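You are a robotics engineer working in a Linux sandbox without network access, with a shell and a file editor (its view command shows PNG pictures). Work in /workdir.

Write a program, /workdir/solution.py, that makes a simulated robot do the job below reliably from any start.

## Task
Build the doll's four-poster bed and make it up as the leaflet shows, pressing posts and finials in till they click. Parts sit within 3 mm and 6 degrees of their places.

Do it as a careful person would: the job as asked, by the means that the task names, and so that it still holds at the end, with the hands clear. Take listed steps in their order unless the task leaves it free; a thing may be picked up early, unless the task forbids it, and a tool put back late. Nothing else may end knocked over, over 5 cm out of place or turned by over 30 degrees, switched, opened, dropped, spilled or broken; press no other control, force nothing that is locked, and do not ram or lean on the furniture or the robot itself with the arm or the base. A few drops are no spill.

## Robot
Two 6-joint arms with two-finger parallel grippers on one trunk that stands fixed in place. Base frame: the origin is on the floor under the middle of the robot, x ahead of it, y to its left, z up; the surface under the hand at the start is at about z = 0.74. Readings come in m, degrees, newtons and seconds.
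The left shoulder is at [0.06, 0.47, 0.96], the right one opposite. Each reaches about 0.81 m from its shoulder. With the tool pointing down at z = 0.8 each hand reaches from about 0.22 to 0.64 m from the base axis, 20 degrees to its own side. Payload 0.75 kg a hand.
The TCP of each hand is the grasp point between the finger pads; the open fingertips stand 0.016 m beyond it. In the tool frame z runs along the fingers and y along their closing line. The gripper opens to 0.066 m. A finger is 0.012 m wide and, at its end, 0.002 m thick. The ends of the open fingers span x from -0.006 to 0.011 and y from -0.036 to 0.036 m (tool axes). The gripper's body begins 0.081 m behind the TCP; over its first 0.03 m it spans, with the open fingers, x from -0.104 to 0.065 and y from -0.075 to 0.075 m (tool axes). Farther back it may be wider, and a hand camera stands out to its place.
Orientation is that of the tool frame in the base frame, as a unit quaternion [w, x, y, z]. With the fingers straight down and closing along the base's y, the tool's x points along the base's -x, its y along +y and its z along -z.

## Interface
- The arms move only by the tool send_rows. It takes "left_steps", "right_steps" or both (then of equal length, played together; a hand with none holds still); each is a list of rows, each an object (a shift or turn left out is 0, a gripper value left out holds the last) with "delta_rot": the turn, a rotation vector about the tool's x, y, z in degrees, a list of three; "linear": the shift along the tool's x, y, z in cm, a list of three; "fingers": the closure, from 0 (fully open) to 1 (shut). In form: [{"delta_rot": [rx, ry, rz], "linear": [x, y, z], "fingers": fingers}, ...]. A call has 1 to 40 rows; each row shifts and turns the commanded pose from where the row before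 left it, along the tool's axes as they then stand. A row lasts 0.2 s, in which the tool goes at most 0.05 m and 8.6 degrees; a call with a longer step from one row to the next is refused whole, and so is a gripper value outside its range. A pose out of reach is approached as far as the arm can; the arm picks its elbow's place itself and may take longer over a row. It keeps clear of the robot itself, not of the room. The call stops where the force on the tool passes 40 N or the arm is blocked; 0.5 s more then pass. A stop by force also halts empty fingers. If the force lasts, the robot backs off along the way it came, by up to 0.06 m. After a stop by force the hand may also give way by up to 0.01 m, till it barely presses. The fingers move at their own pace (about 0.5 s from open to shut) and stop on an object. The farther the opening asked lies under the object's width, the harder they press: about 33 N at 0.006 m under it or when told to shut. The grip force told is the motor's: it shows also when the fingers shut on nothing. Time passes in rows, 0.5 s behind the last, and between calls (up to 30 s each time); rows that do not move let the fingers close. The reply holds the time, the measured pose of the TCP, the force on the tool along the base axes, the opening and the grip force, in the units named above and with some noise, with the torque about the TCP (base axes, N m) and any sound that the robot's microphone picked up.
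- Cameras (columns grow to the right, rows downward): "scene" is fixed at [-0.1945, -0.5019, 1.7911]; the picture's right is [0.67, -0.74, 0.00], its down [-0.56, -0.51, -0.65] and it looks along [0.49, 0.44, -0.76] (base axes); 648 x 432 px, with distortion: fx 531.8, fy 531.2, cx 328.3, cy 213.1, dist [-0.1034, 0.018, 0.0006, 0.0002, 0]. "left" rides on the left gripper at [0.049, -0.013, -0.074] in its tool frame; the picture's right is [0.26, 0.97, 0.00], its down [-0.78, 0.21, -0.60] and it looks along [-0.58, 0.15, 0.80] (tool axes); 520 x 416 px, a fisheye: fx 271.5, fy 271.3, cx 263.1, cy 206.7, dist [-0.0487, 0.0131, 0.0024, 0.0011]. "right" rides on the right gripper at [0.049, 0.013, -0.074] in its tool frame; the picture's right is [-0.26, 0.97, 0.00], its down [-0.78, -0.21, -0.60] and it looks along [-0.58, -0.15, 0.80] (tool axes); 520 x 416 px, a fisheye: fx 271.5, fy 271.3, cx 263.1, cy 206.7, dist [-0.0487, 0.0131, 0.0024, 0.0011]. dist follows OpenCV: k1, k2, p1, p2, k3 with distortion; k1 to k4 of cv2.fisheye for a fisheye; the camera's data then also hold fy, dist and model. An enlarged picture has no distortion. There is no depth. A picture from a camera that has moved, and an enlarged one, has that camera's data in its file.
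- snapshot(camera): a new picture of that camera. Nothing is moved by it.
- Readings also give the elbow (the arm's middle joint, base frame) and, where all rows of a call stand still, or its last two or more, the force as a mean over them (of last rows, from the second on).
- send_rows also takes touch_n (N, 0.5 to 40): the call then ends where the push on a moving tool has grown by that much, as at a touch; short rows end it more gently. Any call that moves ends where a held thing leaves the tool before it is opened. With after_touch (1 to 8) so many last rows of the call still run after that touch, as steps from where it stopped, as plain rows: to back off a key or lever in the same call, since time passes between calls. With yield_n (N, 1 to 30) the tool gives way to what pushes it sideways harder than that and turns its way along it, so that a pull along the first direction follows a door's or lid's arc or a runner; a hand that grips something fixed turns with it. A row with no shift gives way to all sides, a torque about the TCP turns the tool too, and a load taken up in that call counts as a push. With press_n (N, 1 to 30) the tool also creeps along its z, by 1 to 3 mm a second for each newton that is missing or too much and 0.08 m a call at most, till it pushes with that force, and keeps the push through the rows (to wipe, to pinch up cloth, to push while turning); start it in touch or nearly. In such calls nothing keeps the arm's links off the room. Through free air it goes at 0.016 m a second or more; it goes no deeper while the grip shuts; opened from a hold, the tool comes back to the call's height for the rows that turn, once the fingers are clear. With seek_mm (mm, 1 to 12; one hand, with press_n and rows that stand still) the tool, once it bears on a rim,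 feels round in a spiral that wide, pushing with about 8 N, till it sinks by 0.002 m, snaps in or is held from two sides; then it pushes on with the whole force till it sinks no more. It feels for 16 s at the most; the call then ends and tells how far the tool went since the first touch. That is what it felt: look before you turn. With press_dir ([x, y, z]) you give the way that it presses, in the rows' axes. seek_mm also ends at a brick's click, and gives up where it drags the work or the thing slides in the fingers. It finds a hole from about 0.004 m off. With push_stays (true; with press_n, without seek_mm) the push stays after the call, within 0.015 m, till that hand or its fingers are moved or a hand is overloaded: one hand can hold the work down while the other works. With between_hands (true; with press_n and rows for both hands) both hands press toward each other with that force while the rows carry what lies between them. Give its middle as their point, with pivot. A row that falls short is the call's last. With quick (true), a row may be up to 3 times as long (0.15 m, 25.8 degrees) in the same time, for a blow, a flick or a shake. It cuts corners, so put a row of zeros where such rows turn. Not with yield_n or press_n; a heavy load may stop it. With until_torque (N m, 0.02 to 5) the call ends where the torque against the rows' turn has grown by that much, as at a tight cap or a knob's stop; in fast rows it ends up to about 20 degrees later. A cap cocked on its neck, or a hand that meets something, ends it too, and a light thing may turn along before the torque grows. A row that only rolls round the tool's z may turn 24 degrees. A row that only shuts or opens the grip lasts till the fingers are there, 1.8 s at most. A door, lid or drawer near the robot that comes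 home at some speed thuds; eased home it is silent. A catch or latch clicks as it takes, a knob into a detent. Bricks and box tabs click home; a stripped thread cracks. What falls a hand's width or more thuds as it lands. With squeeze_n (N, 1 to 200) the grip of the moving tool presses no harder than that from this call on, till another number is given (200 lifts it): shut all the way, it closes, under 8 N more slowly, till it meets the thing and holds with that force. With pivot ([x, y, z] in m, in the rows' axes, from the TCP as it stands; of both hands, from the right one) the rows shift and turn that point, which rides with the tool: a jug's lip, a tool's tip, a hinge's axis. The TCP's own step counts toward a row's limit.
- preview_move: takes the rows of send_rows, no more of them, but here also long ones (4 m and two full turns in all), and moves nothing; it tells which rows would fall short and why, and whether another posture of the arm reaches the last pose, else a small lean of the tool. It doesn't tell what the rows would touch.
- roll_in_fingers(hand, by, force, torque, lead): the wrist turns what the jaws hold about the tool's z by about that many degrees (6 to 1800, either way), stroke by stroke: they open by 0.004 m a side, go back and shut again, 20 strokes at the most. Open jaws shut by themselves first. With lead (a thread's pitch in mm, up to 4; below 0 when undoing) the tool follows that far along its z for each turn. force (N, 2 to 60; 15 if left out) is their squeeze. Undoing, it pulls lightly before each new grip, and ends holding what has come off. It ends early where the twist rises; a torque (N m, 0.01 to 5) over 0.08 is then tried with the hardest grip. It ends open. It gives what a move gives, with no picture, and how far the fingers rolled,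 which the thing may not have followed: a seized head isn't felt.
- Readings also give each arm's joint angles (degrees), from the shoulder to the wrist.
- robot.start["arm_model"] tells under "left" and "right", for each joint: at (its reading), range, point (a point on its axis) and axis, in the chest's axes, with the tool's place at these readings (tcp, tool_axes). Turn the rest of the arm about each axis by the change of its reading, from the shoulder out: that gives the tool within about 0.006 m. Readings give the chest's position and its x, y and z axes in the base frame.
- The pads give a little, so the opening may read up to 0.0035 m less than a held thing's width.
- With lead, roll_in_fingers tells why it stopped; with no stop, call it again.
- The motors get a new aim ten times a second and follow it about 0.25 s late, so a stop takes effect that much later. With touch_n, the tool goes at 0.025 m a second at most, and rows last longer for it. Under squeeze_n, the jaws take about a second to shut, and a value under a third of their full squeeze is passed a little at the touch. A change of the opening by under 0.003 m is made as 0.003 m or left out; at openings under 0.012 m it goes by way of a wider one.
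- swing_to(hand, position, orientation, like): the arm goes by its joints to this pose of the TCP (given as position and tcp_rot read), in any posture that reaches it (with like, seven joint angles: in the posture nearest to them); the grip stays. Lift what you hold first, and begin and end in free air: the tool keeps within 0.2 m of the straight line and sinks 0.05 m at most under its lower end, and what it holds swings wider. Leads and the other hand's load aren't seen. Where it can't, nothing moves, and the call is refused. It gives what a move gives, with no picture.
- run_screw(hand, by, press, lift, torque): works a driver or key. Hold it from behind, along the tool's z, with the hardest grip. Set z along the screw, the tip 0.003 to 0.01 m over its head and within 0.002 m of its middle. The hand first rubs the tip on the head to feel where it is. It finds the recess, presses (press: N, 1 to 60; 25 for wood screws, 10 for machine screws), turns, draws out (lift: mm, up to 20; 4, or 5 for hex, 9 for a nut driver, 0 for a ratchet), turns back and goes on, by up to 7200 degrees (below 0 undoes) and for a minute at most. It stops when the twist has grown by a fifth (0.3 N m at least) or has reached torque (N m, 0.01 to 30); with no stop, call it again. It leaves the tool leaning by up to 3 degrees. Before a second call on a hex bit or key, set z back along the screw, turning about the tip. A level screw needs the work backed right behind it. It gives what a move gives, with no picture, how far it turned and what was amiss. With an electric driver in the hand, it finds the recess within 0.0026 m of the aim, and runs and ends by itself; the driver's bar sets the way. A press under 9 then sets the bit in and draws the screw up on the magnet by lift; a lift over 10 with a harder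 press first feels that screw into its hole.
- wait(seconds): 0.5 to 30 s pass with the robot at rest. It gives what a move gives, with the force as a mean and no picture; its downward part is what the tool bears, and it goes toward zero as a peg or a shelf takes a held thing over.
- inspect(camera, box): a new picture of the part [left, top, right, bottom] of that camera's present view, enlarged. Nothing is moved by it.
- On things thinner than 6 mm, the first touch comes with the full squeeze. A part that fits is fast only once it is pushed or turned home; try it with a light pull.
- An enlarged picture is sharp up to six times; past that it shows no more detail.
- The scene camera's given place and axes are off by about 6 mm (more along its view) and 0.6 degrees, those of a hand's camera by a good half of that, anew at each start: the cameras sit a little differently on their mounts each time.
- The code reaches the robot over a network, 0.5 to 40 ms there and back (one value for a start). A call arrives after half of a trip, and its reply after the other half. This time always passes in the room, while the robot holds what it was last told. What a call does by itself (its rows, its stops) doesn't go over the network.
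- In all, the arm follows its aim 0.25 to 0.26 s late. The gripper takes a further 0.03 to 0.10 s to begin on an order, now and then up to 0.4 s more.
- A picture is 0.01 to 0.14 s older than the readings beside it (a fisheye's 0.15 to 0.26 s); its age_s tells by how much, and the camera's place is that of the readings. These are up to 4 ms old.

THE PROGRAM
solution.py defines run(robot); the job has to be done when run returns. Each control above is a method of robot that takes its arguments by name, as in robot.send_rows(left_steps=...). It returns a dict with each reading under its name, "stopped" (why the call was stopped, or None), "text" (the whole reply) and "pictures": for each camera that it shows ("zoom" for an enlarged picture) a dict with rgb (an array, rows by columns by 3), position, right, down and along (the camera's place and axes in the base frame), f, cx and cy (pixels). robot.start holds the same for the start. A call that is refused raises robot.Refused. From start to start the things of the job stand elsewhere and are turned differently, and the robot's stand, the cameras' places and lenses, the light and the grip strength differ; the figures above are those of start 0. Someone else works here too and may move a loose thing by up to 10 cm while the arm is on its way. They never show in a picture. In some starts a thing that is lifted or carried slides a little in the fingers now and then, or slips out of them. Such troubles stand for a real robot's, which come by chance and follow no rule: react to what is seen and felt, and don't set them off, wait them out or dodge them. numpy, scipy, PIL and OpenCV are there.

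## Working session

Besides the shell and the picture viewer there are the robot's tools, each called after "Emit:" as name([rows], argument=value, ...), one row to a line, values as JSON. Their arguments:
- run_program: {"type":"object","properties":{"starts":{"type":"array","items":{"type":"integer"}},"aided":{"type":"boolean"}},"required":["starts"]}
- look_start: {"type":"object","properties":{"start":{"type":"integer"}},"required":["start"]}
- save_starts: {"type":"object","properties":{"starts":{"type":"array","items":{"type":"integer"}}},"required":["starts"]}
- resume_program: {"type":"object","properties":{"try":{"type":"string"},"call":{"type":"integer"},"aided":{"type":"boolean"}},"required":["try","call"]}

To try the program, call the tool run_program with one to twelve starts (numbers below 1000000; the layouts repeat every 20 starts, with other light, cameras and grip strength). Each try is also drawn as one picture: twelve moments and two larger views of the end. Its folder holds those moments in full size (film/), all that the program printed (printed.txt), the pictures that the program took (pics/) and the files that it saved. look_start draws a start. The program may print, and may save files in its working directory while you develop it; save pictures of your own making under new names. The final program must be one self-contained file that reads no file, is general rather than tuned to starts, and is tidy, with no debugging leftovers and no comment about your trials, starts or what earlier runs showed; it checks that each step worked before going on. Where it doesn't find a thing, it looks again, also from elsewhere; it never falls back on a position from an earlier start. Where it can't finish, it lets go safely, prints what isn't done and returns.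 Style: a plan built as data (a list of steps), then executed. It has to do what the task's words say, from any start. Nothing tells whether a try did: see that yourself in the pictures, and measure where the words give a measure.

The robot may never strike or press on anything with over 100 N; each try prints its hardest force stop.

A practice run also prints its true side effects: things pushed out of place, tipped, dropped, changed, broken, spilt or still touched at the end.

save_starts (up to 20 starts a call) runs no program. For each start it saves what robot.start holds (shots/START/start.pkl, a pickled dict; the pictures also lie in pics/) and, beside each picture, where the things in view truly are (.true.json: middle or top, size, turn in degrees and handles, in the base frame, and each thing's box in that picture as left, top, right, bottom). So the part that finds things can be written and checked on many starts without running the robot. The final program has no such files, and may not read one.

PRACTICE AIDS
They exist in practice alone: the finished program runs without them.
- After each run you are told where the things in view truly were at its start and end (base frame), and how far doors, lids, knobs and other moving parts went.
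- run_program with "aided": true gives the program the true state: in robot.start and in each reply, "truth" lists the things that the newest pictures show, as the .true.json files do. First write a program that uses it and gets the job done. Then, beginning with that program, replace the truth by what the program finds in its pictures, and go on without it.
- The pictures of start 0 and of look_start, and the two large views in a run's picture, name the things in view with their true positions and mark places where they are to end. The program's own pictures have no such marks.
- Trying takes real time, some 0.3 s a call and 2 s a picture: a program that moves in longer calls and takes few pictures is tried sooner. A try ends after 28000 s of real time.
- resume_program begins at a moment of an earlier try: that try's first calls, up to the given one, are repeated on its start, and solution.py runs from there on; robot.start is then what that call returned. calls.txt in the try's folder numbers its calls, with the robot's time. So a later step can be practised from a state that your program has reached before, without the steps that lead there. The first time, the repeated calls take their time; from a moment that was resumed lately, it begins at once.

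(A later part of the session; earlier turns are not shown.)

```bash
cd /workdir && cat src/h_room.py
```

```text
# ---------------------------------------------------------------- the two arms among the things
PARKED = np.radians([0, -25, 115, 0, 80, 0])
UPPER_PICTURE, FINGER_PICTURE = (90, 0, 430, 250), (120, 90, 400, 330)


def travelled(hand, path):
    """How far the hand has gone at each point of a path of joint angles; turning counts too."""
    poses = np.array([tool_pose(hand, q) for q in path])
    steps = norm(np.diff(poses[:, :3, 3], axis=0)) + 0.09 * norm(np.diff(poses[:, :3, :3], axis=0).reshape(-1, 9))
    return np.r_[0, np.cumsum(steps)]


def paced(hand, corners, pace):
    """Joint angles along a path, each with its distance from the start and the end; pace gives the step from these."""
    fine = np.concatenate([np.linspace(a, b, 12) for a, b in zip(corners, corners[1:])])
    along, at, stops = travelled(hand, fine), 0, []
    while at < along[-1]:
        at = min(at + pace(at, along[-1] - at), along[-1])
        stops.append((np.array([np.interp(at, along, joint) for joint in fine.T]), at, along[-1] - at))
    return stops


def raised(hand, q, height):
    """Joint angles that hold the hand higher, and a little nearer to the shoulder."""
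    T = tool_pose(hand, q)
    lifted = joints_for(hand, shifted(T, height * (Z - 0.2 * unit(T[:3, 3] - SHOULDERS[hand]))))
    if slack(lifted) > 0 and np.abs(lifted - q).max() < 0.8:
        return lifted
    return np.clip(q + height * np.array([0, -2.3, 1, 0, 1, 0]), *LIMITS.T)


def mount_from(shots, hand):
    """Fit a camera's pose on the hand to (picture, opening) of the fingers; gives the share of their edges found, and the pose."""
    results = []
    for shift in sorted(5 * MM * np.array(list(itertools.product(range(-2, 3), range(-1, 2), range(-2, 3)))), key=norm):
        camera, doubt, shares = Body(local=shifted(camera_mount(hand), shift)), spread(5, 0.35), []
        for view, opening in shots:
            view = copy.copy(view)
            view.camera = camera
            tips, roots = ([Body(FINGERS[side][k:k + 1], frame(side * opening / 2 * Y)) for side in SIDES] for k in (0, 1))
            doubts, counts = fit([view], [Body(palm_solids(hand)), *tips, *roots], tips, {camera: doubt}, ROUGHLY)
            doubt = doubts[camera] + spread(0.2, 0.01)
            hits, total = np.sum(list(counts.values()), 0)
            shares.append(hits / (total + 3))
        results.append((min(shares), camera.local))
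        if min(shares) > 0.68:
            break
    return max(results, key=lambda result: result[0])


class Room:
    def __init__(self, robot):
        self.robot, self.parts = robot, []
        self.board, self.surround, self.bed = Body(board_solids()), Body(surround_solids()), Part("bed", np.eye(4))
        self.deck = robot_solids()
        self.bed.doubt = self.bed.unsure((0.2, 0.2, 0.02), (0.01, 0.01, 0.05))
        self.arms = [Arm(robot, hand) for hand in HANDS]
        self.arms[0].other, self.arms[1].other = self.arms[::-1]

    def things(self, *without):
        """All that stands or lies about."""
        return [self.board, self.surround, Body(self.deck, self.arms[0].offsets.foot()), self.bed,
                *(part for part in self.parts if not part.carried and part not in without)]

    def obstacles(self, part):
        """All that rises from the ground, but for this part."""
        return Obstacles([Body(self.board.solids[2:] + self.surround.solids[2:]), *self.things(part)[2:]])

    def bodies(self):
        return [self.board, self.surround, self.bed, *self.parts, *self.arms[0].bodies, *self.arms[1].bodies]

    # ------------------------------------------------ moving
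    def route(self, arm, goal):
        """Corners of a way to the goal that keeps clear of everything, the more so the farther from its ends."""
        tests = [(Obstacles(self.things()), 16 * MM), (Obstacles(arm.other.figure(arm.other.q)), 35 * MM)]
        ends = [[obstacles.clearance(arm.figure(q), most) - 1.5 * MM for q in (arm.q, goal)] for obstacles, most in tests]
        if ends[1][1] < 15 * MM or ends[0][0] < -5 * MM:
            return None
        heights = sorted(itertools.product((0, 0.04, 0.08, 0.14, 0.22), repeat=2), key=sum)
        for (share, growth), (up, down) in itertools.product([(1, 0.15), (0.6, 0.04)], heights):
            corners = [arm.q, raised(arm.hand, arm.q, up), raised(arm.hand, goal, down), goal]
            stops = paced(arm.hand, corners, lambda gone, left: np.clip(0.5 * min(gone, left), 6 * MM, 22 * MM))
            if all(obstacles.clear(figure, share * min(most, first + growth * gone, last + growth * left))
                   for q, gone, left in sorted(stops, key=lambda stop: min(stop[1:])) for figure in [arm.figure(q)]
                   for (obstacles, most), (first, last) in zip(tests, ends)):
                return corners
        return None

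    def park(self, arm):
        """Take an arm out of the way if it can be; tells whether it has moved."""
        corners = np.abs(arm.q - PARKED).max() > 0.1 and self.route(arm, PARKED)
        if corners:
            self.drive(arm, corners)
        return bool(corners)

    def clearings(self, arm, alone=False):
        """Chances to find a way: as things stand, and after the other arm, if it is free, and this one have been parked."""
        yield
        for mover in [arm] if alone or arm.other.held else [arm.other, arm, arm.other]:
            if self.park(mover):
                yield

    def travel(self, arm, goal, then=()):
        """Take an arm to these joint angles; the other makes room for that, and for the postures that follow."""
        arm.goal = goal
        for _ in self.clearings(arm):
            other = Obstacles(arm.other.figure(arm.other.q))
            corners = all(other.clear(arm.figure(q), 25 * MM) for q in then) and self.route(arm, goal)
            if corners:
                return self.drive(arm, corners)
        raise Trouble(f"the {arm.hand} arm has no free way")

    def drive(self, arm, corners):
        stops = paced(arm.hand, corners, lambda gone, left: np.clip(0.5 * min(gone + 0.01, left), 8 * MM, 46 * MM))
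        arm.goal = corners[-1]
        arm.follow([q for q, _, _ in stops] or corners[-1:])

    def vantages(self, arm, point, distance, steep, marks=(), across=None, bearing=None):
        """Joint angles from which the arm's camera sees a point over its fingers, about so many degrees downward, best first.

        The marks should not be hidden; the sight should cross the direction `across`, and head along `bearing`.
        """
        sight = arm.camera.local[:3, :3] @ turn(X, 22) @ Z
        level = unit(np.cross(sight, X))
        to_tool = np.c_[sight, level, np.cross(sight, level)].T
        options = np.array(list(itertools.product(range(-180, 180, 15), steep + np.array([0, -10, 10, -20, -32]),
                                                  (0, -30, 30, -60, 60), distance * np.array([1, 1.2, 1.5]))))
        looks = Rotation.from_euler("ZYX", options[:, :3], degrees=True).as_matrix()
        eyes = point - options[:, 3:] * looks[:, :, 0]
        poses = np.tile(np.eye(4), (len(options), 1, 1))
        poses[:, :3, :3] = looks @ to_tool
        poses[:, :3, 3] = eyes - poses[:, :3, :3] @ arm.camera.local[:3, 3]
        q = arm.offsets.rough_joints(poses)
        cost = np.abs(options[:, 1] - steep) / 25 + 2 * (options[:, 3] / distance - 1) + 0.15 * norm(q - arm.q)
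        cost += 0.15 * np.abs(q[:, 3]) + 0.1 * np.abs(q[:, 5]) + arm.reluctance(q)
        if across is not None:
            cost += 2.5 * (unit(looks[:, :, 0] * [1, 1, 0]) @ unit(across * [1, 1, 0])) ** 2
        if bearing is not None:
            cost += 1 - looks[:, :, 0] @ bearing
        usable = np.flatnonzero((slack(q) > 5) & (options[:, 1] > 12))
        hiders = [body for body in self.bodies() if not body.rides_on(arm.tool)]
        things, other = Obstacles(self.things()), Obstacles(arm.other.figure(arm.other.q))
        queue, hidden, given = [(cost[i], False, i) for i in usable], {}, []
        heapq.heapify(queue)
        while queue:
            total, final, i = heapq.heappop(queue)
            if not final:
                key = tuple(eyes[i].round(4))
                if len(marks) and key not in hidden:
                    hidden[key] = (cast(hiders, eyes[i], unit(marks - eyes[i]))[0] < norm(marks - eyes[i]) - 12 * MM).mean()
                heapq.heappush(queue, (total + 5 * hidden.get(key, 0), True, i))
            elif all(np.abs(q[i] - q[j]).max() > 0.5 for j in given):
                joints = arm.offsets.joints(poses[i])
                figure = arm.figure(joints)
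                if slack(joints) > 2 and things.clear(figure, 25 * MM) and other.clear(figure, 35 * MM):
                    given.append(i)
                    yield joints

    def aim_camera(self, arm, point, distance, steep, alone=False, **wishes):
        for _ in self.clearings(arm, alone):
            for goal in itertools.islice(self.vantages(arm, point, distance, steep, **wishes), 5):
                corners = self.route(arm, goal)
                if corners:
                    return self.drive(arm, corners)
        raise Trouble(f"the {arm.hand} camera cannot be brought to look there")

    # ------------------------------------------------ looking
    def take(self, arm, view):
        """Find the mat's tone in a new picture."""
        view.balance(self.bodies(), arm.mat_tone)
        if view.mat is None:
            raise Trouble(f"the {arm.hand} camera does not see the board")
        return view

    def locate(self, views, parts=(), reaches=CLOSELY):
        """Refine the poses of the bed, these parts and the arms whose cameras took the views; gives the counts of edges.

        Parts that lie loosely in their places help, but are not trusted to be just there.
        """
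        parts, placed = [self.bed, *parts], [part for part in self.parts if part.placed]
        arms = [arm for arm in self.arms if any(view.camera is arm.camera for view in views) or arm.held in parts]
        fitted = [self.board, *placed, *parts]
        if len(arms) > 1:
            fitted += [tip for arm in arms for tip in arm.tips]
        loose = {part: part.local for part in placed if part.kind not in (*ROUND, "canopy")}
        unknowns = {**{arm.tool: arm.doubt() for arm in arms}, **{part: part.doubt for part in parts},
                    **{part: part.unsure(0.8, 1.5) for part in loose}}
        doubts, counts = fit(views, self.bodies(), fitted, unknowns, reaches)
        for arm in arms:
            arm.learn(doubts[arm.tool])
        for part in parts:
            part.doubt = doubts[part]
        for part in loose:
            part.local = loose[part]
        self.shove(0.15)
        return counts

    def shove(self, mm):
        """Allow for the bed having slid by about so much."""
        self.bed.doubt = self.bed.doubt + self.bed.unsure((mm, mm, 0), (0, 0, 0.4 * mm))

    def look(self, arms, points, part, reaches=CLOSELY, others=()):
        """Take a close-up of these points from each of the arms, and refine what it shows; gives the part's merit.

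        Where the part shows poorly, it is also tried in the other poses.
        """
        arms[0].call(self.robot.wait, seconds=0.5)
        views = [arm.close_up(points) for arm in arms]
        counts = self.locate([self.take(arm, view) for arm, view in zip(arms, views)], [part], reaches)
        seen = merit(views, self.bodies(), part, counts)
        if len(others) and seen < 0.6 * part.merit:
            starts = [(part.local, 0.5, 1, 1), *((pose, 3, 6, 0.8) for pose in others)]
            seen = best_fit([view.held_still() for view in views], self.bodies(), part, starts, ROUGHLY[1:])
        return seen

    def overview(self, arm):
        """Take a wide picture, and find from it where the arm stands."""
        view = self.take(arm, arm.picture(UPPER_PICTURE))
        self.locate([view], reaches=ROUGHLY[1:])
        return view

    def close_in(self, arm, marks, steep, **wishes):
        """Bring the arm's camera to see these points from near by."""
        centre = marks.mean(0)
        self.aim_camera(arm, centre, 0.16 + 0.7 * norm(marks - centre).max(), steep, marks=marks, **wishes)
        self.overview(arm)

    def arm_for(self, point):
        return min(self.arms, key=lambda arm: norm(arm.shoulder - point))

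    def scan(self, point, parts, least=0.3, levels=(0,), phantoms=(), **wishes):
        """Look round a point for these parts, lying at these heights; each find replaces the one that it is, or the least sure one."""
        arm = self.arm_for(point)
        self.park(arm.other)
        self.aim_camera(arm, point, 0.3, 75, **wishes)
        if arm.opening < 0.9 * FULL_OPENING:
            arm.grip(FULL_OPENING)
        view, bodies = self.overview(arm), [body for body in self.bodies() if body not in parts]
        for level in levels:
            overhead = Overhead(view, bodies, np.r_[point[:2], level], 0.17)
            for phantom in phantoms:
                overhead.blank(phantom)
            for kind in dict.fromkeys(part.kind for part in parts):
                wanted = [part for part in parts if part.kind == kind]
                for found in detect(view, overhead, bodies, kind, len(wanted), least):
                    part = min(wanted, key=lambda part: (norm(part.centre - found.centre) > 12 * MM, part.merit))
                    if found.merit > part.merit:
                        part.local, part.doubt, part.merit = found.local, found.doubt, found.merit
                        wanted.remove(part)
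                    if found.merit > 0.45:
                        overhead.blank(found)

    def find_board(self, arm):
        """Look for the bed on its plate, and set the arm's idea of the board by it."""
        for x, y in [(0.55, 0), (0.55, 0.15 * arm.side), (0.42, 0)]:
            arm.offsets.base = frame([-x, -y, -0.75])
            arm.update()
            self.aim_camera(arm, np.zeros(3), 0.38, 70)
            view = arm.picture()
            view.balance([self.board, self.bed])
            if view.mat is None:
                continue
            arm.mat_tone = view.mat
            overhead = Overhead(view, [self.surround, *arm.bodies], np.zeros(3), 0.27)
            overhead.ground[:] = "mat"
            (_, pose), = overhead.search(self.bed.solids, np.eye(4), range(-18, 19, 4), 1)
            arm.offsets.base = inv(pose) @ arm.offsets.base
            arm.update()
            counts = fit([view], self.bodies(), [self.board, self.bed], {arm.tool: arm.doubt()}, ROUGHLY)[1]
            hits, total = np.sum(list(counts.values()), 0)
            if hits > max(100, 0.35 * total):
                return view
        raise Trouble("the board is not to be seen")

    def calibrate(self, arm):
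        """Learn how the camera sits on the hand, from the fingers at two openings, and where the hand is."""
        self.find_board(arm)
        seen, shots = arm.camera.pose, []
        for opening in (FULL_OPENING, 0.012):
            arm.grip(opening)
            shots.append((self.take(arm, arm.picture(FINGER_PICTURE)), arm.opening))
        arm.grip(FULL_OPENING)
        share, mount = mount_from(shots, arm.hand)
        note("calibrated", arm.hand, float(share), fmt(gap(camera_mount(arm.hand), mount)))
        if share < 0.4:
            raise Trouble(f"the {arm.hand} camera does not make out the fingers")
        arm.camera.local, arm.tool.local = mount, seen @ inv(mount)
        arm.learn(spread(1.5, 0.25))
```

```bash
cd /workdir && cat src/i_plan.py
```

```text
# ---------------------------------------------------------------- choosing grips and postures
Grips = collections.namedtuple("Grips", "poses widths costs fits")


def pinches(anchors, closing, width, tilts, depth=None, floor=None, leans=(0,), cost=0.0):
    """Grips at these points of a part (mm), closing along that axis and tilted from straight down about it.

    The fingertips reach `depth` past the point, or down to the height `floor`.
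    """
    for anchor, tilt, lean, flip in itertools.product(anchors, tilts, leans, SIDES):
        R = turn(closing, tilt) @ np.c_[np.cross(flip * closing, -Z), flip * closing, -Z] @ turn(X, lean)
        drop = 5 * abs(R[2, 0]) + width / 2 * abs(R[2, 1])
        past = depth if floor is None else min((anchor[2] - floor - drop) / -R[2, 2], 10)
        yield frame((anchor + past * R[:, 2]) * MM - R @ TIP, R), width * MM, cost + abs(lean) / 6 + abs(tilt) / 300


def lying(rest, grips):
    """Grips that were given for a part as it lies in this pose, in the part's own frame."""
    return [(inv(rest) @ pose, width, cost) for pose, width, cost in grips]


def grip_choices(kind):
    flat, steep = range(-50, 51, 10), range(-75, 76, 15)
    if kind == "trundle":
        for a in SIDES:
            yield from pinches([(x, 47.75 * a, 11) for x in (-5, 8, 20)], Y, 2.9, flat, floor=4)
        yield from pinches([(-37.3, 0, 9.3)], Y, 10, range(-60, 51, 10), floor=2)
    elif kind in PANEL_HOLDERS:
        top = SHAPES[kind][0].points[:, 2].max() / MM
        yield from pinches([(0, 0, top - 9)], X, 4, steep, depth=5)
        yield from pinches([(0, y, top - 12) for y in (-14, 14)], X, 4, steep, depth=4, cost=0.3)
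        yield from pinches([(0, y, top - 10) for y in (-21, 21)], X, 4, [-75, -65, -55, 55, 65, 75], depth=3, cost=1.2)
        for x, cost in ((top - 13, 1.5), (top / 2 - 4, 2), (4, 3)):
            yield from lying(ON_ITS_FACE, pinches([(x, 0, 2)], Y, 53.6, range(-60, 61, 10), floor=0.4, cost=cost))
        yield from lying(ON_ITS_FACE, pinches([(top / 2, 0, 2)], X, top, flat[::2], floor=0.4, leans=(0, -8, 8), cost=2.5))
    elif kind == "mattress":
        for y in (0, -15, 15, -30, 30):
            yield from pinches([(0, y, 12)], X, 56, flat, floor=7, leans=(0, -5, 5), cost=abs(y) / 40)
        yield from pinches([(0, y, 9) for y in (-25, 0, 25)], X, 56, flat[1::2], floor=2, leans=(-9, 9), cost=0.5)
    elif kind == "quilt":
        for y in (0, -12, 12, -24, 24):
            yield from pinches([(0, y, 4.5)], X, 56, flat, floor=0.8, cost=abs(y) / 40)
    elif kind == "pillow":
        yield from pinches([(0, 0, 6)], X, 44, range(-60, 61, 10), floor=1.2, leans=(0, -5, 5))
        for a in SIDES:
            yield from pinches([(0, 0, 6)], turn(Z, 22 * a) @ X, 45.7, range(-60, 61, 10), floor=1.2, leans=(0, -5, 5), cost=0.7)
        yield from pinches([(x, 0, 6) for x in (0, -8, 8)], Y, 26, range(-60, 61, 10), floor=1.2, leans=(0, -8, 8))
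    elif kind == "canopy":
        yield from pinches([(x, 0, 10) for x in (-12, 0, 12)], Y, 5.8, range(-60, 61, 10), floor=2)
        for a in SIDES:
            yield from pinches([(36 * a, y, 10) for y in (-45, -20, 20, 45)], X, 3.8, flat, floor=2, cost=0.8)
            yield from pinches([(x, 68 * a, 10) for x in (-10, 10)], Y, 3.8, flat, floor=2, cost=1.2)
    elif kind == "post":
        for depth, cost in ((8, 0), (3, 0.6)):
            yield from pinches([(0, 0, z) for z in (88, 74)], Y, 10, range(-50, -101, -10), depth, cost=cost)
        for x, width, cost in ((14, 12.6, 2), (33, 11.8, 1), (50, 11.6, 1), (73, 10.5, 1), (88, 10, 1.3), (107, 12, 2)):
            yield from lying(ON_ITS_SIDE, pinches([(x, 0, 6)], Y, width, flat[::2], floor=1.5, cost=cost))
            yield from lying(ON_ITS_SIDE, pinches([(x, 0, 6)], Y, width, range(-60, 61, 20), floor=3.5, cost=cost + 1.2))
    else:
        for depth in (5, 3.5, 2, 1):
            yield from pinches([(0, 0, 17.5)], Y, 11.8, range(-20, -101, -10), depth, cost=(5 - depth) / 4)
        for x, closing, width, cost in ((17, Y, 11.8, 0.8), (8.5, Y, 10.8, 1.4), (1.2, Y, 6, 2), (13.1, X, 26.3, 1.6)):
            yield from lying(ON_ITS_SIDE, pinches([(x, 0, 6)], closing, width, range(-45, 46, 15), floor=1.5, cost=cost))
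        yield from lying(ON_ITS_SIDE, pinches([(17, 0, 6)], Y, 11.8, range(-30, 31, 15), floor=1.5, leans=(-14, 14)))


@functools.cache
def grips_for(kind):
    poses, widths, costs = map(np.array, zip(*grip_choices(kind)))
    part = Obstacles([Body(SHAPES[kind])])

    @functools.cache
    def fits(number):
        """Whether the hand keeps off the part itself, but for the pads."""
        figure = hand_figure("left", poses[number], widths[number] + 4 * MM)
        return part.clear(figure[:2], 0.6 * MM) and part.clear(figure[2:], 5 * MM)

    return Grips(poses, widths, costs, fits)


def stances(poses, width, costs):
    """Poses of the hand on a part that are known to fit it."""
    return Grips(np.array(poses), np.full(len(poses), width), np.array(costs, float), lambda number: True)


def alike(kind, pose):
    """The poses that a part cannot be told from, as far as they matter for gripping it."""
    spins = KINDS[kind].spins
    if kind in ROUND and abs(pose[2, 2]) > 0.9:
        spins = range(0, 360, 15)
    elif kind in ROUND:
        spins = np.degrees(np.arctan2(-pose[2, 1], -pose[2, 0])) + np.array(spins)
    return [pose @ frame(R=turn(Z, spin)) for spin in spins]


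def posture_cost(q):
    """How awkward these joint angles are, a straight elbow most of all; infinite where they leave no room for corrections."""
    room = np.degrees(np.minimum(q - LIMITS[:, 0], LIMITS[:, 1] - q))
    cost = (np.maximum(1 - room / 22, 0) ** 2).sum(-1) * 2.5 + 0.15 * np.abs(q[..., 3]) + 0.04 * np.abs(q[..., 5])
    cost += 0.5 * np.maximum(8 - slack(q), 0) + 0.3 * np.maximum(40 - np.degrees(q[..., 2]), 0)
    return np.where(slack(q) > 4, cost, np.inf)


class Stations:
    """The hand's poses for each pose of a part and each grip, with their costs; these are checked only on demand."""

    def __init__(self, room, arm, part, poses, costs, grips):
        self.arm, self.poses, self.widths = arm, np.array(poses), grips.widths
        self.tools = self.poses[:, None] @ grips.poses
        q = arm.offsets.rough_joints(self.tools) - arm.offsets.joint_errors(arm.q)
        self.cost = np.reshape(costs, (-1, 1)) + posture_cost(q) + arm.reluctance(q) + np.maximum(-self.tools[..., 2, 0] - 0.2, 0)
        palm = np.concatenate([solid.points for solid in palm_solids(arm.hand)])
        self.cost[(self.tools[..., 2, :3] @ palm.T).min(-1) + self.tools[..., 2, 3] < TABLE_Z * MM] = np.inf
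        up = np.moveaxis(self.tools[..., 2, :], -1, 0)
        tips = up[3] + up[2] * TIP[2] - np.abs(up[1]) * self.widths / 2 - np.abs(up[0]) * 4 * MM
        self.cost[(tips < -MM) & (np.abs(self.tools[..., :2, 3]) < BOARD_HALF - 0.04).all(-1)] = np.inf
        self.checked = np.zeros(self.cost.shape, bool)
        self.others = room.obstacles(part)

    def check(self, i, n):
        self.checked[i, n] = True
        self.cost[i, n] += crowding(self.arm, self.tools[i, n], self.widths[n], self.others)


def room_to_open(arm, T, width, others):
    """How wide the fingers can open at this pose, on a part of this width: the more the better; None if not at all."""
    for margin, spare in np.array([(11, 2), (8, 1.5), (6, 1), (4.5, 0.5)]) * MM:
        opening = min(width + margin, FULL_OPENING) if width else 0
        fingers = hand_figure(arm.hand, T, opening)[:2]
        if GROUND.clear(fingers, 0.2 * MM) and others.clear(fingers, spare):
            return opening
    return None


def crowding(arm, T, width, others):
    """A cost for how near the hand, shut on the part or open, comes to things at this pose and on its ways there and away."""
    wide = room_to_open(arm, T, width, others)
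    if wide is None or not GROUND.clear([Body(palm_solids(arm.hand), T)], 4 * MM):
        return np.inf
    least = 6 * MM
    for shift, opening in [(0 * Z, wide), (0 * Z, width), (0.025 * Z, width), (-0.018 * T[:3, 2], wide), (-STAND_OFF * T[:3, 2], wide)]:
        q = arm.offsets.joints(shifted(T, shift))
        figure = hand_figure(arm.hand, shifted(T, shift), opening)
        least = others.clearance(figure[:2], least, 0.5 * MM)
        if least < 0.5 * MM or slack(q) < 1:
            return np.inf
        least = others.clearance(figure[2:] + arm.limbs(q), least + 3 * MM, 3.5 * MM) - 3 * MM
    tight = max(1 - (wide - width) / (10 * MM), 0) if width else 0
    return np.inf if least < 0.5 * MM else 1.2 * (1 - least / (6 * MM)) ** 2 + 2 * tight


STAND_OFF = 35 * MM
Transfer = collections.namedtuple("Transfer", "cost arm width start take goal leave")


def cheapest(pairs, grips, limit=np.inf):
    """The best way to carry a part between the stations of one of these pairs, if it costs under the limit."""
    usable = grips.costs.copy()
    for _ in range(1500):
        totals = np.array([usable + a.cost.min(0) + b.cost.min(0) for a, b in pairs])
        k, n = np.unravel_index(totals.argmin(), totals.shape)
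        if not totals[k, n] < limit:
            break
        (a, b), (i, j) = pairs[k], (stations.cost[:, n].argmin() for stations in pairs[k])
        if not grips.fits(n):
            usable[n] = np.inf
        elif not b.checked[j, n]:
            b.check(j, n)
        elif not a.checked[i, n]:
            a.check(i, n)
        else:
            return Transfer(totals[k, n], a.arm, grips.widths[n], a.poses[i], a.tools[i, n], b.poses[j], b.tools[j, n])
    return None


def transfer(room, part, starts, goals, limit=np.inf):
    """The best way to carry a part from one of these (pose, cost) to one of those."""
    grips = grips_for(part.kind)
    pairs = [[Stations(room, arm, part, *zip(*ends), grips) for ends in (starts, goals)] for arm in room.arms]
    return cheapest(pairs, grips, limit)


def station(room, arms, part, goals, grips):
    """The best way for one of these arms to stand on a part in one of these (pose, cost)."""
    way = cheapest([2 * [Stations(room, arm, part, *zip(*goals), grips)] for arm in arms], grips._replace(costs=2 * grips.costs))
    return way and way._replace(cost=way.cost / 2)


def leaving(room, arm, goals):
    """The best of these (pose, cost) in which an arm can leave its part, as it holds it now."""
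    return station(room, [arm], arm.held, goals, stances([inv(arm.held.local)], arm.opening, [0]))


def lay_bys(room, part):
    """Poses on the bare mat, clear of everything, where a part can be put down to take it anew; a panel may stand on its edge."""
    rests, others, found = [KINDS[part.kind].rest] + [FLAT] * (part.kind in PANEL_HOLDERS), room.obstacles(part), []
    for x, y in itertools.product(np.arange(-0.12, 0.13, 0.04), np.arange(-0.32, 0.33, 0.04)):
        for rest, yaw in itertools.product(rests, range(0, 360, 30)):
            pose = frame([x, y, 0], turn(Z, yaw)) @ shifted(rest, -apply(rest, part.middle) * [1, 1, 0])
            corners = apply(pose, part.corners)
            low, high = corners.min(0), corners.max(0)
            apart = (np.abs(others.centres - (low + high) / 2) - others.halves - (high - low) / 2)[:, :2].max(1).min()
            if apart > 10 * MM and (np.abs(corners[:, :2]) < BOARD_HALF - 15 * MM).all():
                found.append((pose, max(1 - apart / (30 * MM), 0)))
    return found


def cheapest_each(room, part, poses, others):
    """For each of many poses, roughly what it costs to carry a part between there and one of the others."""
    grips, costs = grips_for(part.kind), []
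    for arm in room.arms:
        ends = Stations(room, arm, part, *zip(*others), grips)
        for n, _ in itertools.product(range(len(grips.poses)), range(12)):
            i = ends.cost[:, n].argmin()
            if np.isfinite(ends.cost[i, n]) and not ends.checked[i, n]:
                ends.check(i, n)
        costs.append((Stations(room, arm, part, poses, 0, grips).cost + grips.costs + ends.cost.min(0)).min(1))
    return np.min(costs, 0)


def plan(room, part, goals, stops=2):
    """How to take a part, if at all, and whether that is for one of the goals (pose, cost) or for one of so many lay-bys on the way."""
    starts = [(pose, 0) for pose in alike(part.kind, part.pose)]
    if station(room, room.arms, part, starts, grips_for(part.kind)) is None:
        return None, False
    direct = transfer(room, part, starts, goals)
    if direct and direct.cost < 4:
        return direct, True
    poses, costs = map(np.array, zip(*lay_bys(room, part)))
    detours = [(pose, 20) for pose in poses[::5] if stops > 1 and np.allclose(pose[2, :3], KINDS[part.kind].rest[2, :3])]
    costs, halfway = costs + cheapest_each(room, part, poses, starts + detours), []
    for _ in range(8):
        onward = transfer(room, part, list(zip(poses, costs)), goals, direct.cost if direct else np.inf)
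        if onward is None:
            break
        ends = [(pose, 0) for pose in alike(part.kind, onward.start)]
        first = transfer(room, part, starts, ends)
        if first:
            return first, False
        costs[norm((poses - onward.start).reshape(len(poses), -1)) < 0.07] = np.inf
        halfway += ends
    if direct or not halfway or stops < 2:
        return direct, True
    return plan(room, part, halfway, stops - 1)[0], False


def fingertip_stances(grips, opening, height):
    """The hand's poses, each moved along x till what is under this height of it just touches the plane x = 0."""
    poses = []
    for pose in grips:
        tips = np.concatenate([apply(finger.pose, finger.solids[0].wire) for finger in hand_figure("left", pose, opening)[:2]])
        poses.append(shifted(pose, -tips[tips[:, 2] < height, 0].max() * X))
    return poses


def pushes(part):
    """Pushes at the side of a lying part: the frames in which each begins and ends, and the poses that the part goes through.

    A part that lies on the table can also be pushed from above the board.
    """
    floor, radius = part.marks[:, 2].min(), norm((part.marks - part.centre)[:, :2]).max()
    for yaw, offset in itertools.product(range(0, 360, 15), np.linspace(-0.7, 0.7, 9)):
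        R = turn(Z, yaw)
        origin = part.centre + R @ [-radius - MM, offset * radius, 0]
        (depth,), _, (normal,), _ = cast([part], origin, R.T[:1])
        if normal @ R[:, 0] < -0.9:
            touch, step, poses = origin + depth * R[:, 0], 10 * MM * R[:, 0], [part.pose]
            touch[2] = max(floor, -MM) if (np.abs(touch - step)[:2] < BOARD_HALF + 3 * MM).all() else floor
            start = frame(touch - 0.8 * step, R)
            for _ in range(5):
                lever = (touch - apply(poses[-1], part.middle)) * [1, 1, 0]
                swing = np.degrees(np.cross(lever, step)[2] / (lever @ lever + (0.55 * radius) ** 2))
                poses, touch = [*poses, frame(touch + step, turn(Z, swing)) @ shifted(poses[-1], -touch)], touch + step
                yield start, frame(touch, R), poses


def stays_level(part, pose):
    """Whether a part that is pushed to this pose keeps to the mat, or to the table if it lies there."""
    before, after = part.centre[:2], apply(pose, part.middle)[:2]
    if (np.abs(before) < BOARD_HALF).all() or part.centre[2] > -MM:
        return (np.abs(after) < np.maximum(BOARD_HALF - 0.02, np.abs(before))).all()
    return after[0] > min(before[0], -0.15) - 2 * MM and GROUND.clear([Body(part.solids, shifted(pose, 3 * MM * Z))], 0)


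def nudging(room, part, needed):
    """A push that makes an awkward part easy to take, and the pose that it leads to; None where none helps.

    If one is needed and none gets so far, it is the one that brings the part nearest to an arm.
    """
    grips, others = grips_for(part.kind), room.obstacles(part)

    def taking(pose):
        way = station(room, room.arms, part, [(like, 0) for like in alike(part.kind, pose)], grips)
        return way.cost if way else np.inf

    def distance(pose):
        return min(norm(arm.shoulder - apply(pose, part.middle)) for arm in room.arms)

    @functools.cache
    def pushing(k):
        start, end, poses = options[k]
        free = stays_level(part, poses[-1]) and all(others.clear([Body(part.solids, pose)], least) for pose in poses[1:])
        return free and cheapest([[Stations(room, arm, part, [pose], 0, tips) for pose in (start, end)] for arm in room.arms], tips, 5)

    limit = 4 if needed else min(taking(part.pose) - 1.5, 4)
    if limit < 3 or part.centre[2] > (40 if needed else 12) * MM:
        return None
    hands = [frame(R=turn(Z, yaw)) @ pose for yaw in range(0, 360, 30)
             for pose, _, _ in pinches([(0, 0, 5)], Y, 0, range(-45, 1, 15), floor=1.5)]
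    tips = stances(fingertip_stances(hands, 0, np.ptp(part.marks[:, 2])), 0, [max(-pose[0, 2], 0) for pose in hands])
    options, least = list(pushes(part)), others.clearance([part], 3 * MM) - MM
    if not options:
        return None
    ends = [alike(part.kind, poses[-1])[0] for _, _, poses in options]
    costs = np.min([(Stations(room, arm, part, ends, 0, grips).cost + grips.costs).min(1) for arm in room.arms], 0)
    for k in np.argsort(costs + [0.15 * len(poses) for _, _, poses in options])[:300]:
        if costs[k] < limit and pushing(k) and taking(ends[k]) < limit:
            return pushing(k), ends[k]
    for k in np.argsort([distance(end) for end in ends]):
        if needed and distance(ends[k]) < distance(part.pose) and pushing(k):
            return pushing(k), ends[k]
    return None
```

```bash
cd /workdir && cat src/j_work.py
```

```text
# ---------------------------------------------------------------- taking and leaving parts
TILES = [np.array([x, y * side, 0]) for side in (1, -1) for x, y in [(0.09, 0.12), (-0.1, 0.1), (-0.1, 0.32), (0.09, 0.32)]]
LEVELS = np.array([0, FLOOR_Z, 46, 64]) * MM  # the mat, the plate, the bed's frame, the bedding
LOOSE = ("trundle", "canopy", "quilt", "mattress", "pillow", "finial", "finial", "finial", "finial")
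SOFT, GENTLY, FIRMLY = ("mattress", "quilt", "pillow"), 6, 200
# Within these leeways a part needs only to be pushed home.
LEEWAYS = {"trundle": ((80, 8, 4), 8), "post": ((9, 9, 12), 8), "finial": ((4, 4, 7), 12)}
# A slot, or the rails, keep these parts near enough to their places once they are down in them.
CONFINED = {"headboard": ((3, 5, 3.5), 8), "footboard": ((3, 5, 3.5), 8), "mattress": ((4.5, 4.5, 2.8), 7)}
ATTEMPTS = 10


def at(x, y, z, yaw=0):
    return frame(np.array([x, y, z]) * MM, turn(Z, yaw))


def apart(part, A, B):
    """How far two poses of a part lie apart, in mm and degrees; a round one's turn about its axis does not count."""
    turned_by = angle(A[:3, 2], B[:3, 2]) if part.kind in ROUND else np.degrees(norm(gap(A, B)[3:]))
    return norm(apply(A, part.middle) - apply(B, part.middle)) / MM, turned_by


def endings(kind, place):
    """The poses in which a part may be let go, with their costs.

    The trundle is left with its nose just under the bed; a soft part may still lean on its near edge,
    and the mattress hangs a little above the deck, as the fingers must keep over the rails.
    """
    if kind == "trundle":
        return [(shifted(place, -56 * MM * place[:3, 0]), 0)]
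    if kind not in SOFT:
        return [(pose, 0) for pose in alike(kind, place)]
    edge, poses = apply(place, SHAPES[kind][0].points[:, 0].min() * X), []
    for pose, tilt in itertools.product(alike(kind, place), range(0, 29, 4)):
        lift = 2.5 + tilt / 6 if kind == "mattress" else 1
        poses.append((frame(edge + lift * MM * Z, turn(place[:3, 1], -tilt)) @ shifted(pose, -edge), tilt / 10))
    return poses


class Hands(Room):
    setbacks = 0

    def persist(self, action, *arguments, attempts=ATTEMPTS):
        """Carry out an action, going at it anew after each trouble; tells whether it is done."""
        for arm in self.arms:
            arm.shunned, arm.clicked = [], False
        for self.setbacks in range(attempts):
            try:
                action(*arguments)
                return True
            except Trouble as trouble:
                print(f"Trouble: {trouble}.")
                note("TROUBLE", str(trouble))
                for arm in self.arms:
                    arm.shunned += [] if arm.goal is None else [arm.goal]
                self.shove(1.5)
                self.withdraw()
        return False

    def survey(self):
        """Get to know the arms and the cameras, and look over the whole board; tells whether both arms can work."""
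        loose = [Part(kind) for kind in LOOSE]
        self.parts = [*(Part("post", at(x, y, 0), 1) for x, y in POST_HOLDERS),
                      *(Part(kind, at(x, y, 0), 1) for kind, (x, y) in PANEL_HOLDERS.items()), *loose]
        if not all(self.persist(arm.follow, [PARKED]) for arm in self.arms):
            return False
        for arm in self.arms:
            if not self.persist(self.calibrate, arm):
                return False
            for tile in TILES:
                if tile[1] * arm.side > 0:
                    self.persist(self.scan, tile, [part for part in loose if part.merit < SURE], attempts=2)
            self.persist(self.park, arm)
        return True

    def examine(self, part):
        """Look at a part that lies or stands free, from two sides, and find just how it lies; tells whether it is there."""
        arm, centre, marks, views = self.arm_for(part.centre), part.centre, part.marks, []
        for _ in range(2):
            self.close_in(arm, marks, 48, across=centre - views[0].origin if views else None)
            views.append(self.take(arm, arm.close_up(marks, 25)).held_still(arm.bodies))
        part.merit = pin_down(views, self.things(), part)
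        note("examined", float(part.merit), part)
        return part.merit > SEEN

    def sightings(self, part, place):
        """Poses in which a lost part may lie: where it came from or was going, then what shows round there and all over the board.

        Faint finds wait till the whole board has been seen; then it is looked over from other sides.
        """
        spots, phantoms = [*TILES, BED_X * MM * X], []
        if part.trace is not None:
            yield from (pose for pose in (part.home, self.bed.pose @ place) if norm((apply(pose, part.middle) - part.trace)[:2]) < 15 * MM)
            spots = [part.trace, *sorted(spots, key=lambda spot: norm(spot - part.trace))]
        for bearing in (None, Y, -Y):
            finds = [Part(part.kind) for _ in spots]
            for spot, found in zip(spots, finds):
                self.scan(spot, [found], 0.1, LEVELS if norm(spot - self.bed.centre) < 0.2 else LEVELS[:1], phantoms, bearing=bearing)
                if found.merit > 0.3:
                    phantoms.append(found)
                    yield found.pose
            for found in sorted((found for found in finds if 0 < found.merit <= 0.3), key=lambda found: -found.merit)[:3]:
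                yield found.pose

    def find(self, part, place):
        """Make sure of a part where it was last seen, or else search for it."""
        if part.merit:
            if self.examine(part):
                return
            part.lose()
        for part.local in self.sightings(part, place):
            if self.examine(part):
                return
            part.local, part.merit = AWAY, 0
        raise Trouble(f"the {part.kind} is nowhere to be seen")

    def take_up(self, part, way):
        arm, grip = way.arm, inv(way.start) @ way.take
        part.local = part.home = way.start
        arm.grip(room_to_open(arm, way.take, way.width, self.obstacles(part)))
        self.travel(arm, arm.offsets.joints(way.take @ frame(-STAND_OFF * Z)), [arm.offsets.joints(way.take)])
        around = apply(way.take, PADS) + 0.03 * np.r_[np.eye(3), -np.eye(3)]
        for back, marks in ((14 * MM, np.r_[around, part.marks]), (0, around)):
            seen = self.look([arm], marks, part)
            note("seen", seen, part)
            if seen < (LIKELY if back and not self.setbacks else GLIMPSED):
                raise Trouble(f"the {part.kind} is not where it was")
            arm.move(part.pose @ grip @ frame(-back * Z))
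        miss = arm.settle(part.pose @ grip, TIP, 0.02, 1.0 * MM, tries=3)
        arm.grip(0, GENTLY if part.kind in SOFT else FIRMLY)
        note("gripped", miss, arm.opening, way.width)
        if not max(way.width - 5 * MM, 0.3 * way.width) < arm.opening < way.width + 3 * MM:
            raise Trouble(f"the {part.kind} is not in the fingers")
        part.local, part.parent = inv(arm.pose) @ part.pose, arm.tool
        part.local = shifted(part.local, -apply(part.local @ grip, PADS)[1] * Y)
        arm.held, arm.hold, arm.hold_opening = part, part.local, arm.opening
        arm.trusted, arm.clicked = True, False
        arm.rise(25 * MM)
        self.look_in_hand([arm], part.marks)

    def look_in_hand(self, arms, marks):
        """See how the part lies in the first arm's fingers, where it may have slid.

        One that has slid, and a finial, which is easily caught askew, is trusted only if it shows clearly.
        """
        arm, part = arms[0], arms[0].held
        part.doubt = part.unsure((1.5, 0.4, 1.5), (3, 6, 1.5))
        slides = [frame(PADS + slide, turn(Y, degrees)) @ shifted(part.local, -PADS)
                  for slide in 6 * MM * np.array([0 * X, X, -X, Z]) for degrees in (0, -14, 14, -30, 30)]
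        seen = self.look(arms, marks, part, ROUGHLY[1:], slides)
        note("in hand", seen, part, self.bed)
        off, turned_by = apart(part, arm.hold, part.local)
        slid = off > 5 or turned_by > 8
        if seen < (CLEAR if (slid or part.kind == "finial") and self.setbacks < 4 else GLIMPSED):
            part.local, arm.trusted = arm.hold, False
            raise Trouble(f"the {part.kind} does not show well in the fingers")
        if slid:
            arm.hold = part.local
            raise Trouble(f"the {part.kind} has slid in the fingers")

    def hover(self, arm, pose, then):
        """Carry the held part to this pose, on its way to that one."""
        tool = inv(arm.held.local)
        self.travel(arm, arm.offsets.joints(pose @ tool), [arm.offsets.joints(then @ tool)])

    def bring(self, arm, pose, step=4 * MM):
        """Move the held part straight to this pose; it may touch things on the way."""
        arm.move(pose @ inv(arm.held.local), step, free=False)
        note("brought", fmt(gap(pose, arm.held.pose)), force(arm))

    def watch(self, arm, marks, beside):
        """Bring the other arm's camera to see these points, from another side than the camera of the arm `beside` does."""
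        self.close_in(arm.other, marks, 35, across=marks.mean(0) - beside.camera.pose[:3, 3], alone=True)

    def let_go(self, arm):
        """Open the fingers and draw them back."""
        opening = arm.opening + 6 * MM
        if arm.held:
            part = arm.release()
            part.doubt = part.unsure(2, 3)
            opening = room_to_open(arm, shifted(arm.pose, MM * Z), arm.opening, self.obstacles(part)) or opening
        arm.grip(opening)
        arm.move(arm.pose @ frame(-STAND_OFF * Z), free=False)

    def nudge(self, part, way, outcome):
        """Push a part along the mat with the shut fingertips."""
        arm = way.arm
        arm.grip(0)
        self.travel(arm, arm.offsets.joints(way.take @ frame(-STAND_OFF * Z)), [arm.offsets.joints(way.leave)])
        if self.look([arm], part.marks, part) < GLIMPSED:
            raise Trouble(f"the {part.kind} is not where it was")
        arm.move(way.take)
        arm.settle(way.take, TIP, 0.01, 1.0 * MM, tries=2)
        arm.move(way.leave, 3 * MM, free=False)
        part.local = outcome
        part.lose()
        arm.move(shifted(way.leave, 0.02 * Z - 4 * MM * way.goal[:3, 0]) @ frame(-STAND_OFF * Z), free=False)

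    def set_down(self, arm, pose):
        self.hover(arm, shifted(pose, 15 * MM * Z), pose)
        with contextlib.suppress(Trouble):
            self.look_in_hand([arm], arm.held.marks)
        if arm.held:
            self.bring(arm, shifted(pose, -0.5 * MM * Z))
            self.let_go(arm)

    def put_aside(self, arm):
        """Lay the held part on the bare mat, as flat as the present grip allows."""
        part, goals = arm.held, []
        for (pose, cost), tilt in itertools.product(lay_bys(self, part), range(-75, 76, 15)):
            middle = apply(pose, part.middle)
            pose = frame(middle, turn(pose[:3, 1], tilt)) @ shifted(pose, -middle)
            pose = shifted(pose, -apply(pose, part.corners)[:, 2].min() * Z)
            goals += [(pose @ frame(R=turn(Z, spin)), cost + abs(tilt) / 15) for spin in KINDS[part.kind].spins]
        way = leaving(self, arm, goals)
        if way is None:
            raise Trouble(f"there is no room to put the {part.kind} down")
        part.home = way.goal
        self.set_down(arm, way.goal)
        if part.merit:
            part.lose()

    def sits(self, part, place, leeway=None):
        """Whether a part lies at its place on the bed, within a leeway along the three axes (mm) and of turn (degrees).

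        If none is given, it is a narrow one that widens with each setback, towards what the leaflet allows.
        """
        goal = self.bed.pose @ self.nearest(part, place)
        near = min(2 + 0.3 * self.setbacks, 2.9)
        mm, degrees = leeway or CONFINED.get(part.kind, ((near, near, 3.5), 2 * near))
        return norm((part.centre - apply(goal, part.middle)) / mm) < MM and apart(part, goal, part.pose)[1] < degrees

    def nearest(self, part, place):
        """Of the ways in which a part can lie at its place, the one that it is turned least from."""
        return min(alike(part.kind, place), key=lambda pose: apart(part, self.bed.pose @ pose, part.pose)[1])

    def fetch(self, part, place):
        """Take up a part so that it can go to this place on the bed, unless it is there already.

        Gives the arm, and the pose on the bed in which that is to let it go.
        """
        for arm in self.arms:
            if arm.held:
                way = arm.trusted and self.setbacks % 3 and leaving(self, arm, endings(part.kind, self.bed.pose @ place))
                if way:
                    return arm, inv(self.bed.pose) @ way.goal
                self.put_aside(arm)
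        for _ in range(4):
            self.find(part, place)
            if self.sits(part, place, LEEWAYS.get(part.kind)):
                return None
            way, final = plan(self, part, endings(part.kind, self.bed.pose @ place))
            push = nudging(self, part, way is None)
            if push:
                note("nudge", push[0].arm.hand, float(push[0].cost), fmt(gap(part.pose, push[1])), fmt(gap(push[0].take, push[0].leave)))
                self.nudge(part, *push)
                continue
            if way is None:
                raise Trouble(f"no grip brings the {part.kind} to its place")
            note("plan", way.arm.hand, float(way.cost), final, round(angle(way.take[:3, 2], -Z)), round(angle(way.leave[:3, 2], -Z)))
            ending = inv(self.bed.pose) @ way.goal
            self.take_up(part, way)
            if final:
                return way.arm, ending
            self.set_down(way.arm, way.goal)
        raise Trouble(f"the {part.kind} cannot be taken the right way")

    def withdraw(self):
        """Get the hands off whatever they may touch; a part that has clicked home is let go."""
        for arm in self.arms:
            with contextlib.suppress(Trouble):
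                if not Obstacles(self.things()).clear(arm.figure(arm.q), 6 * MM):
                    arm.relax()
                    if arm.held and not arm.clicked:
                        arm.rise(20 * MM)
                    else:
                        self.let_go(arm)
```

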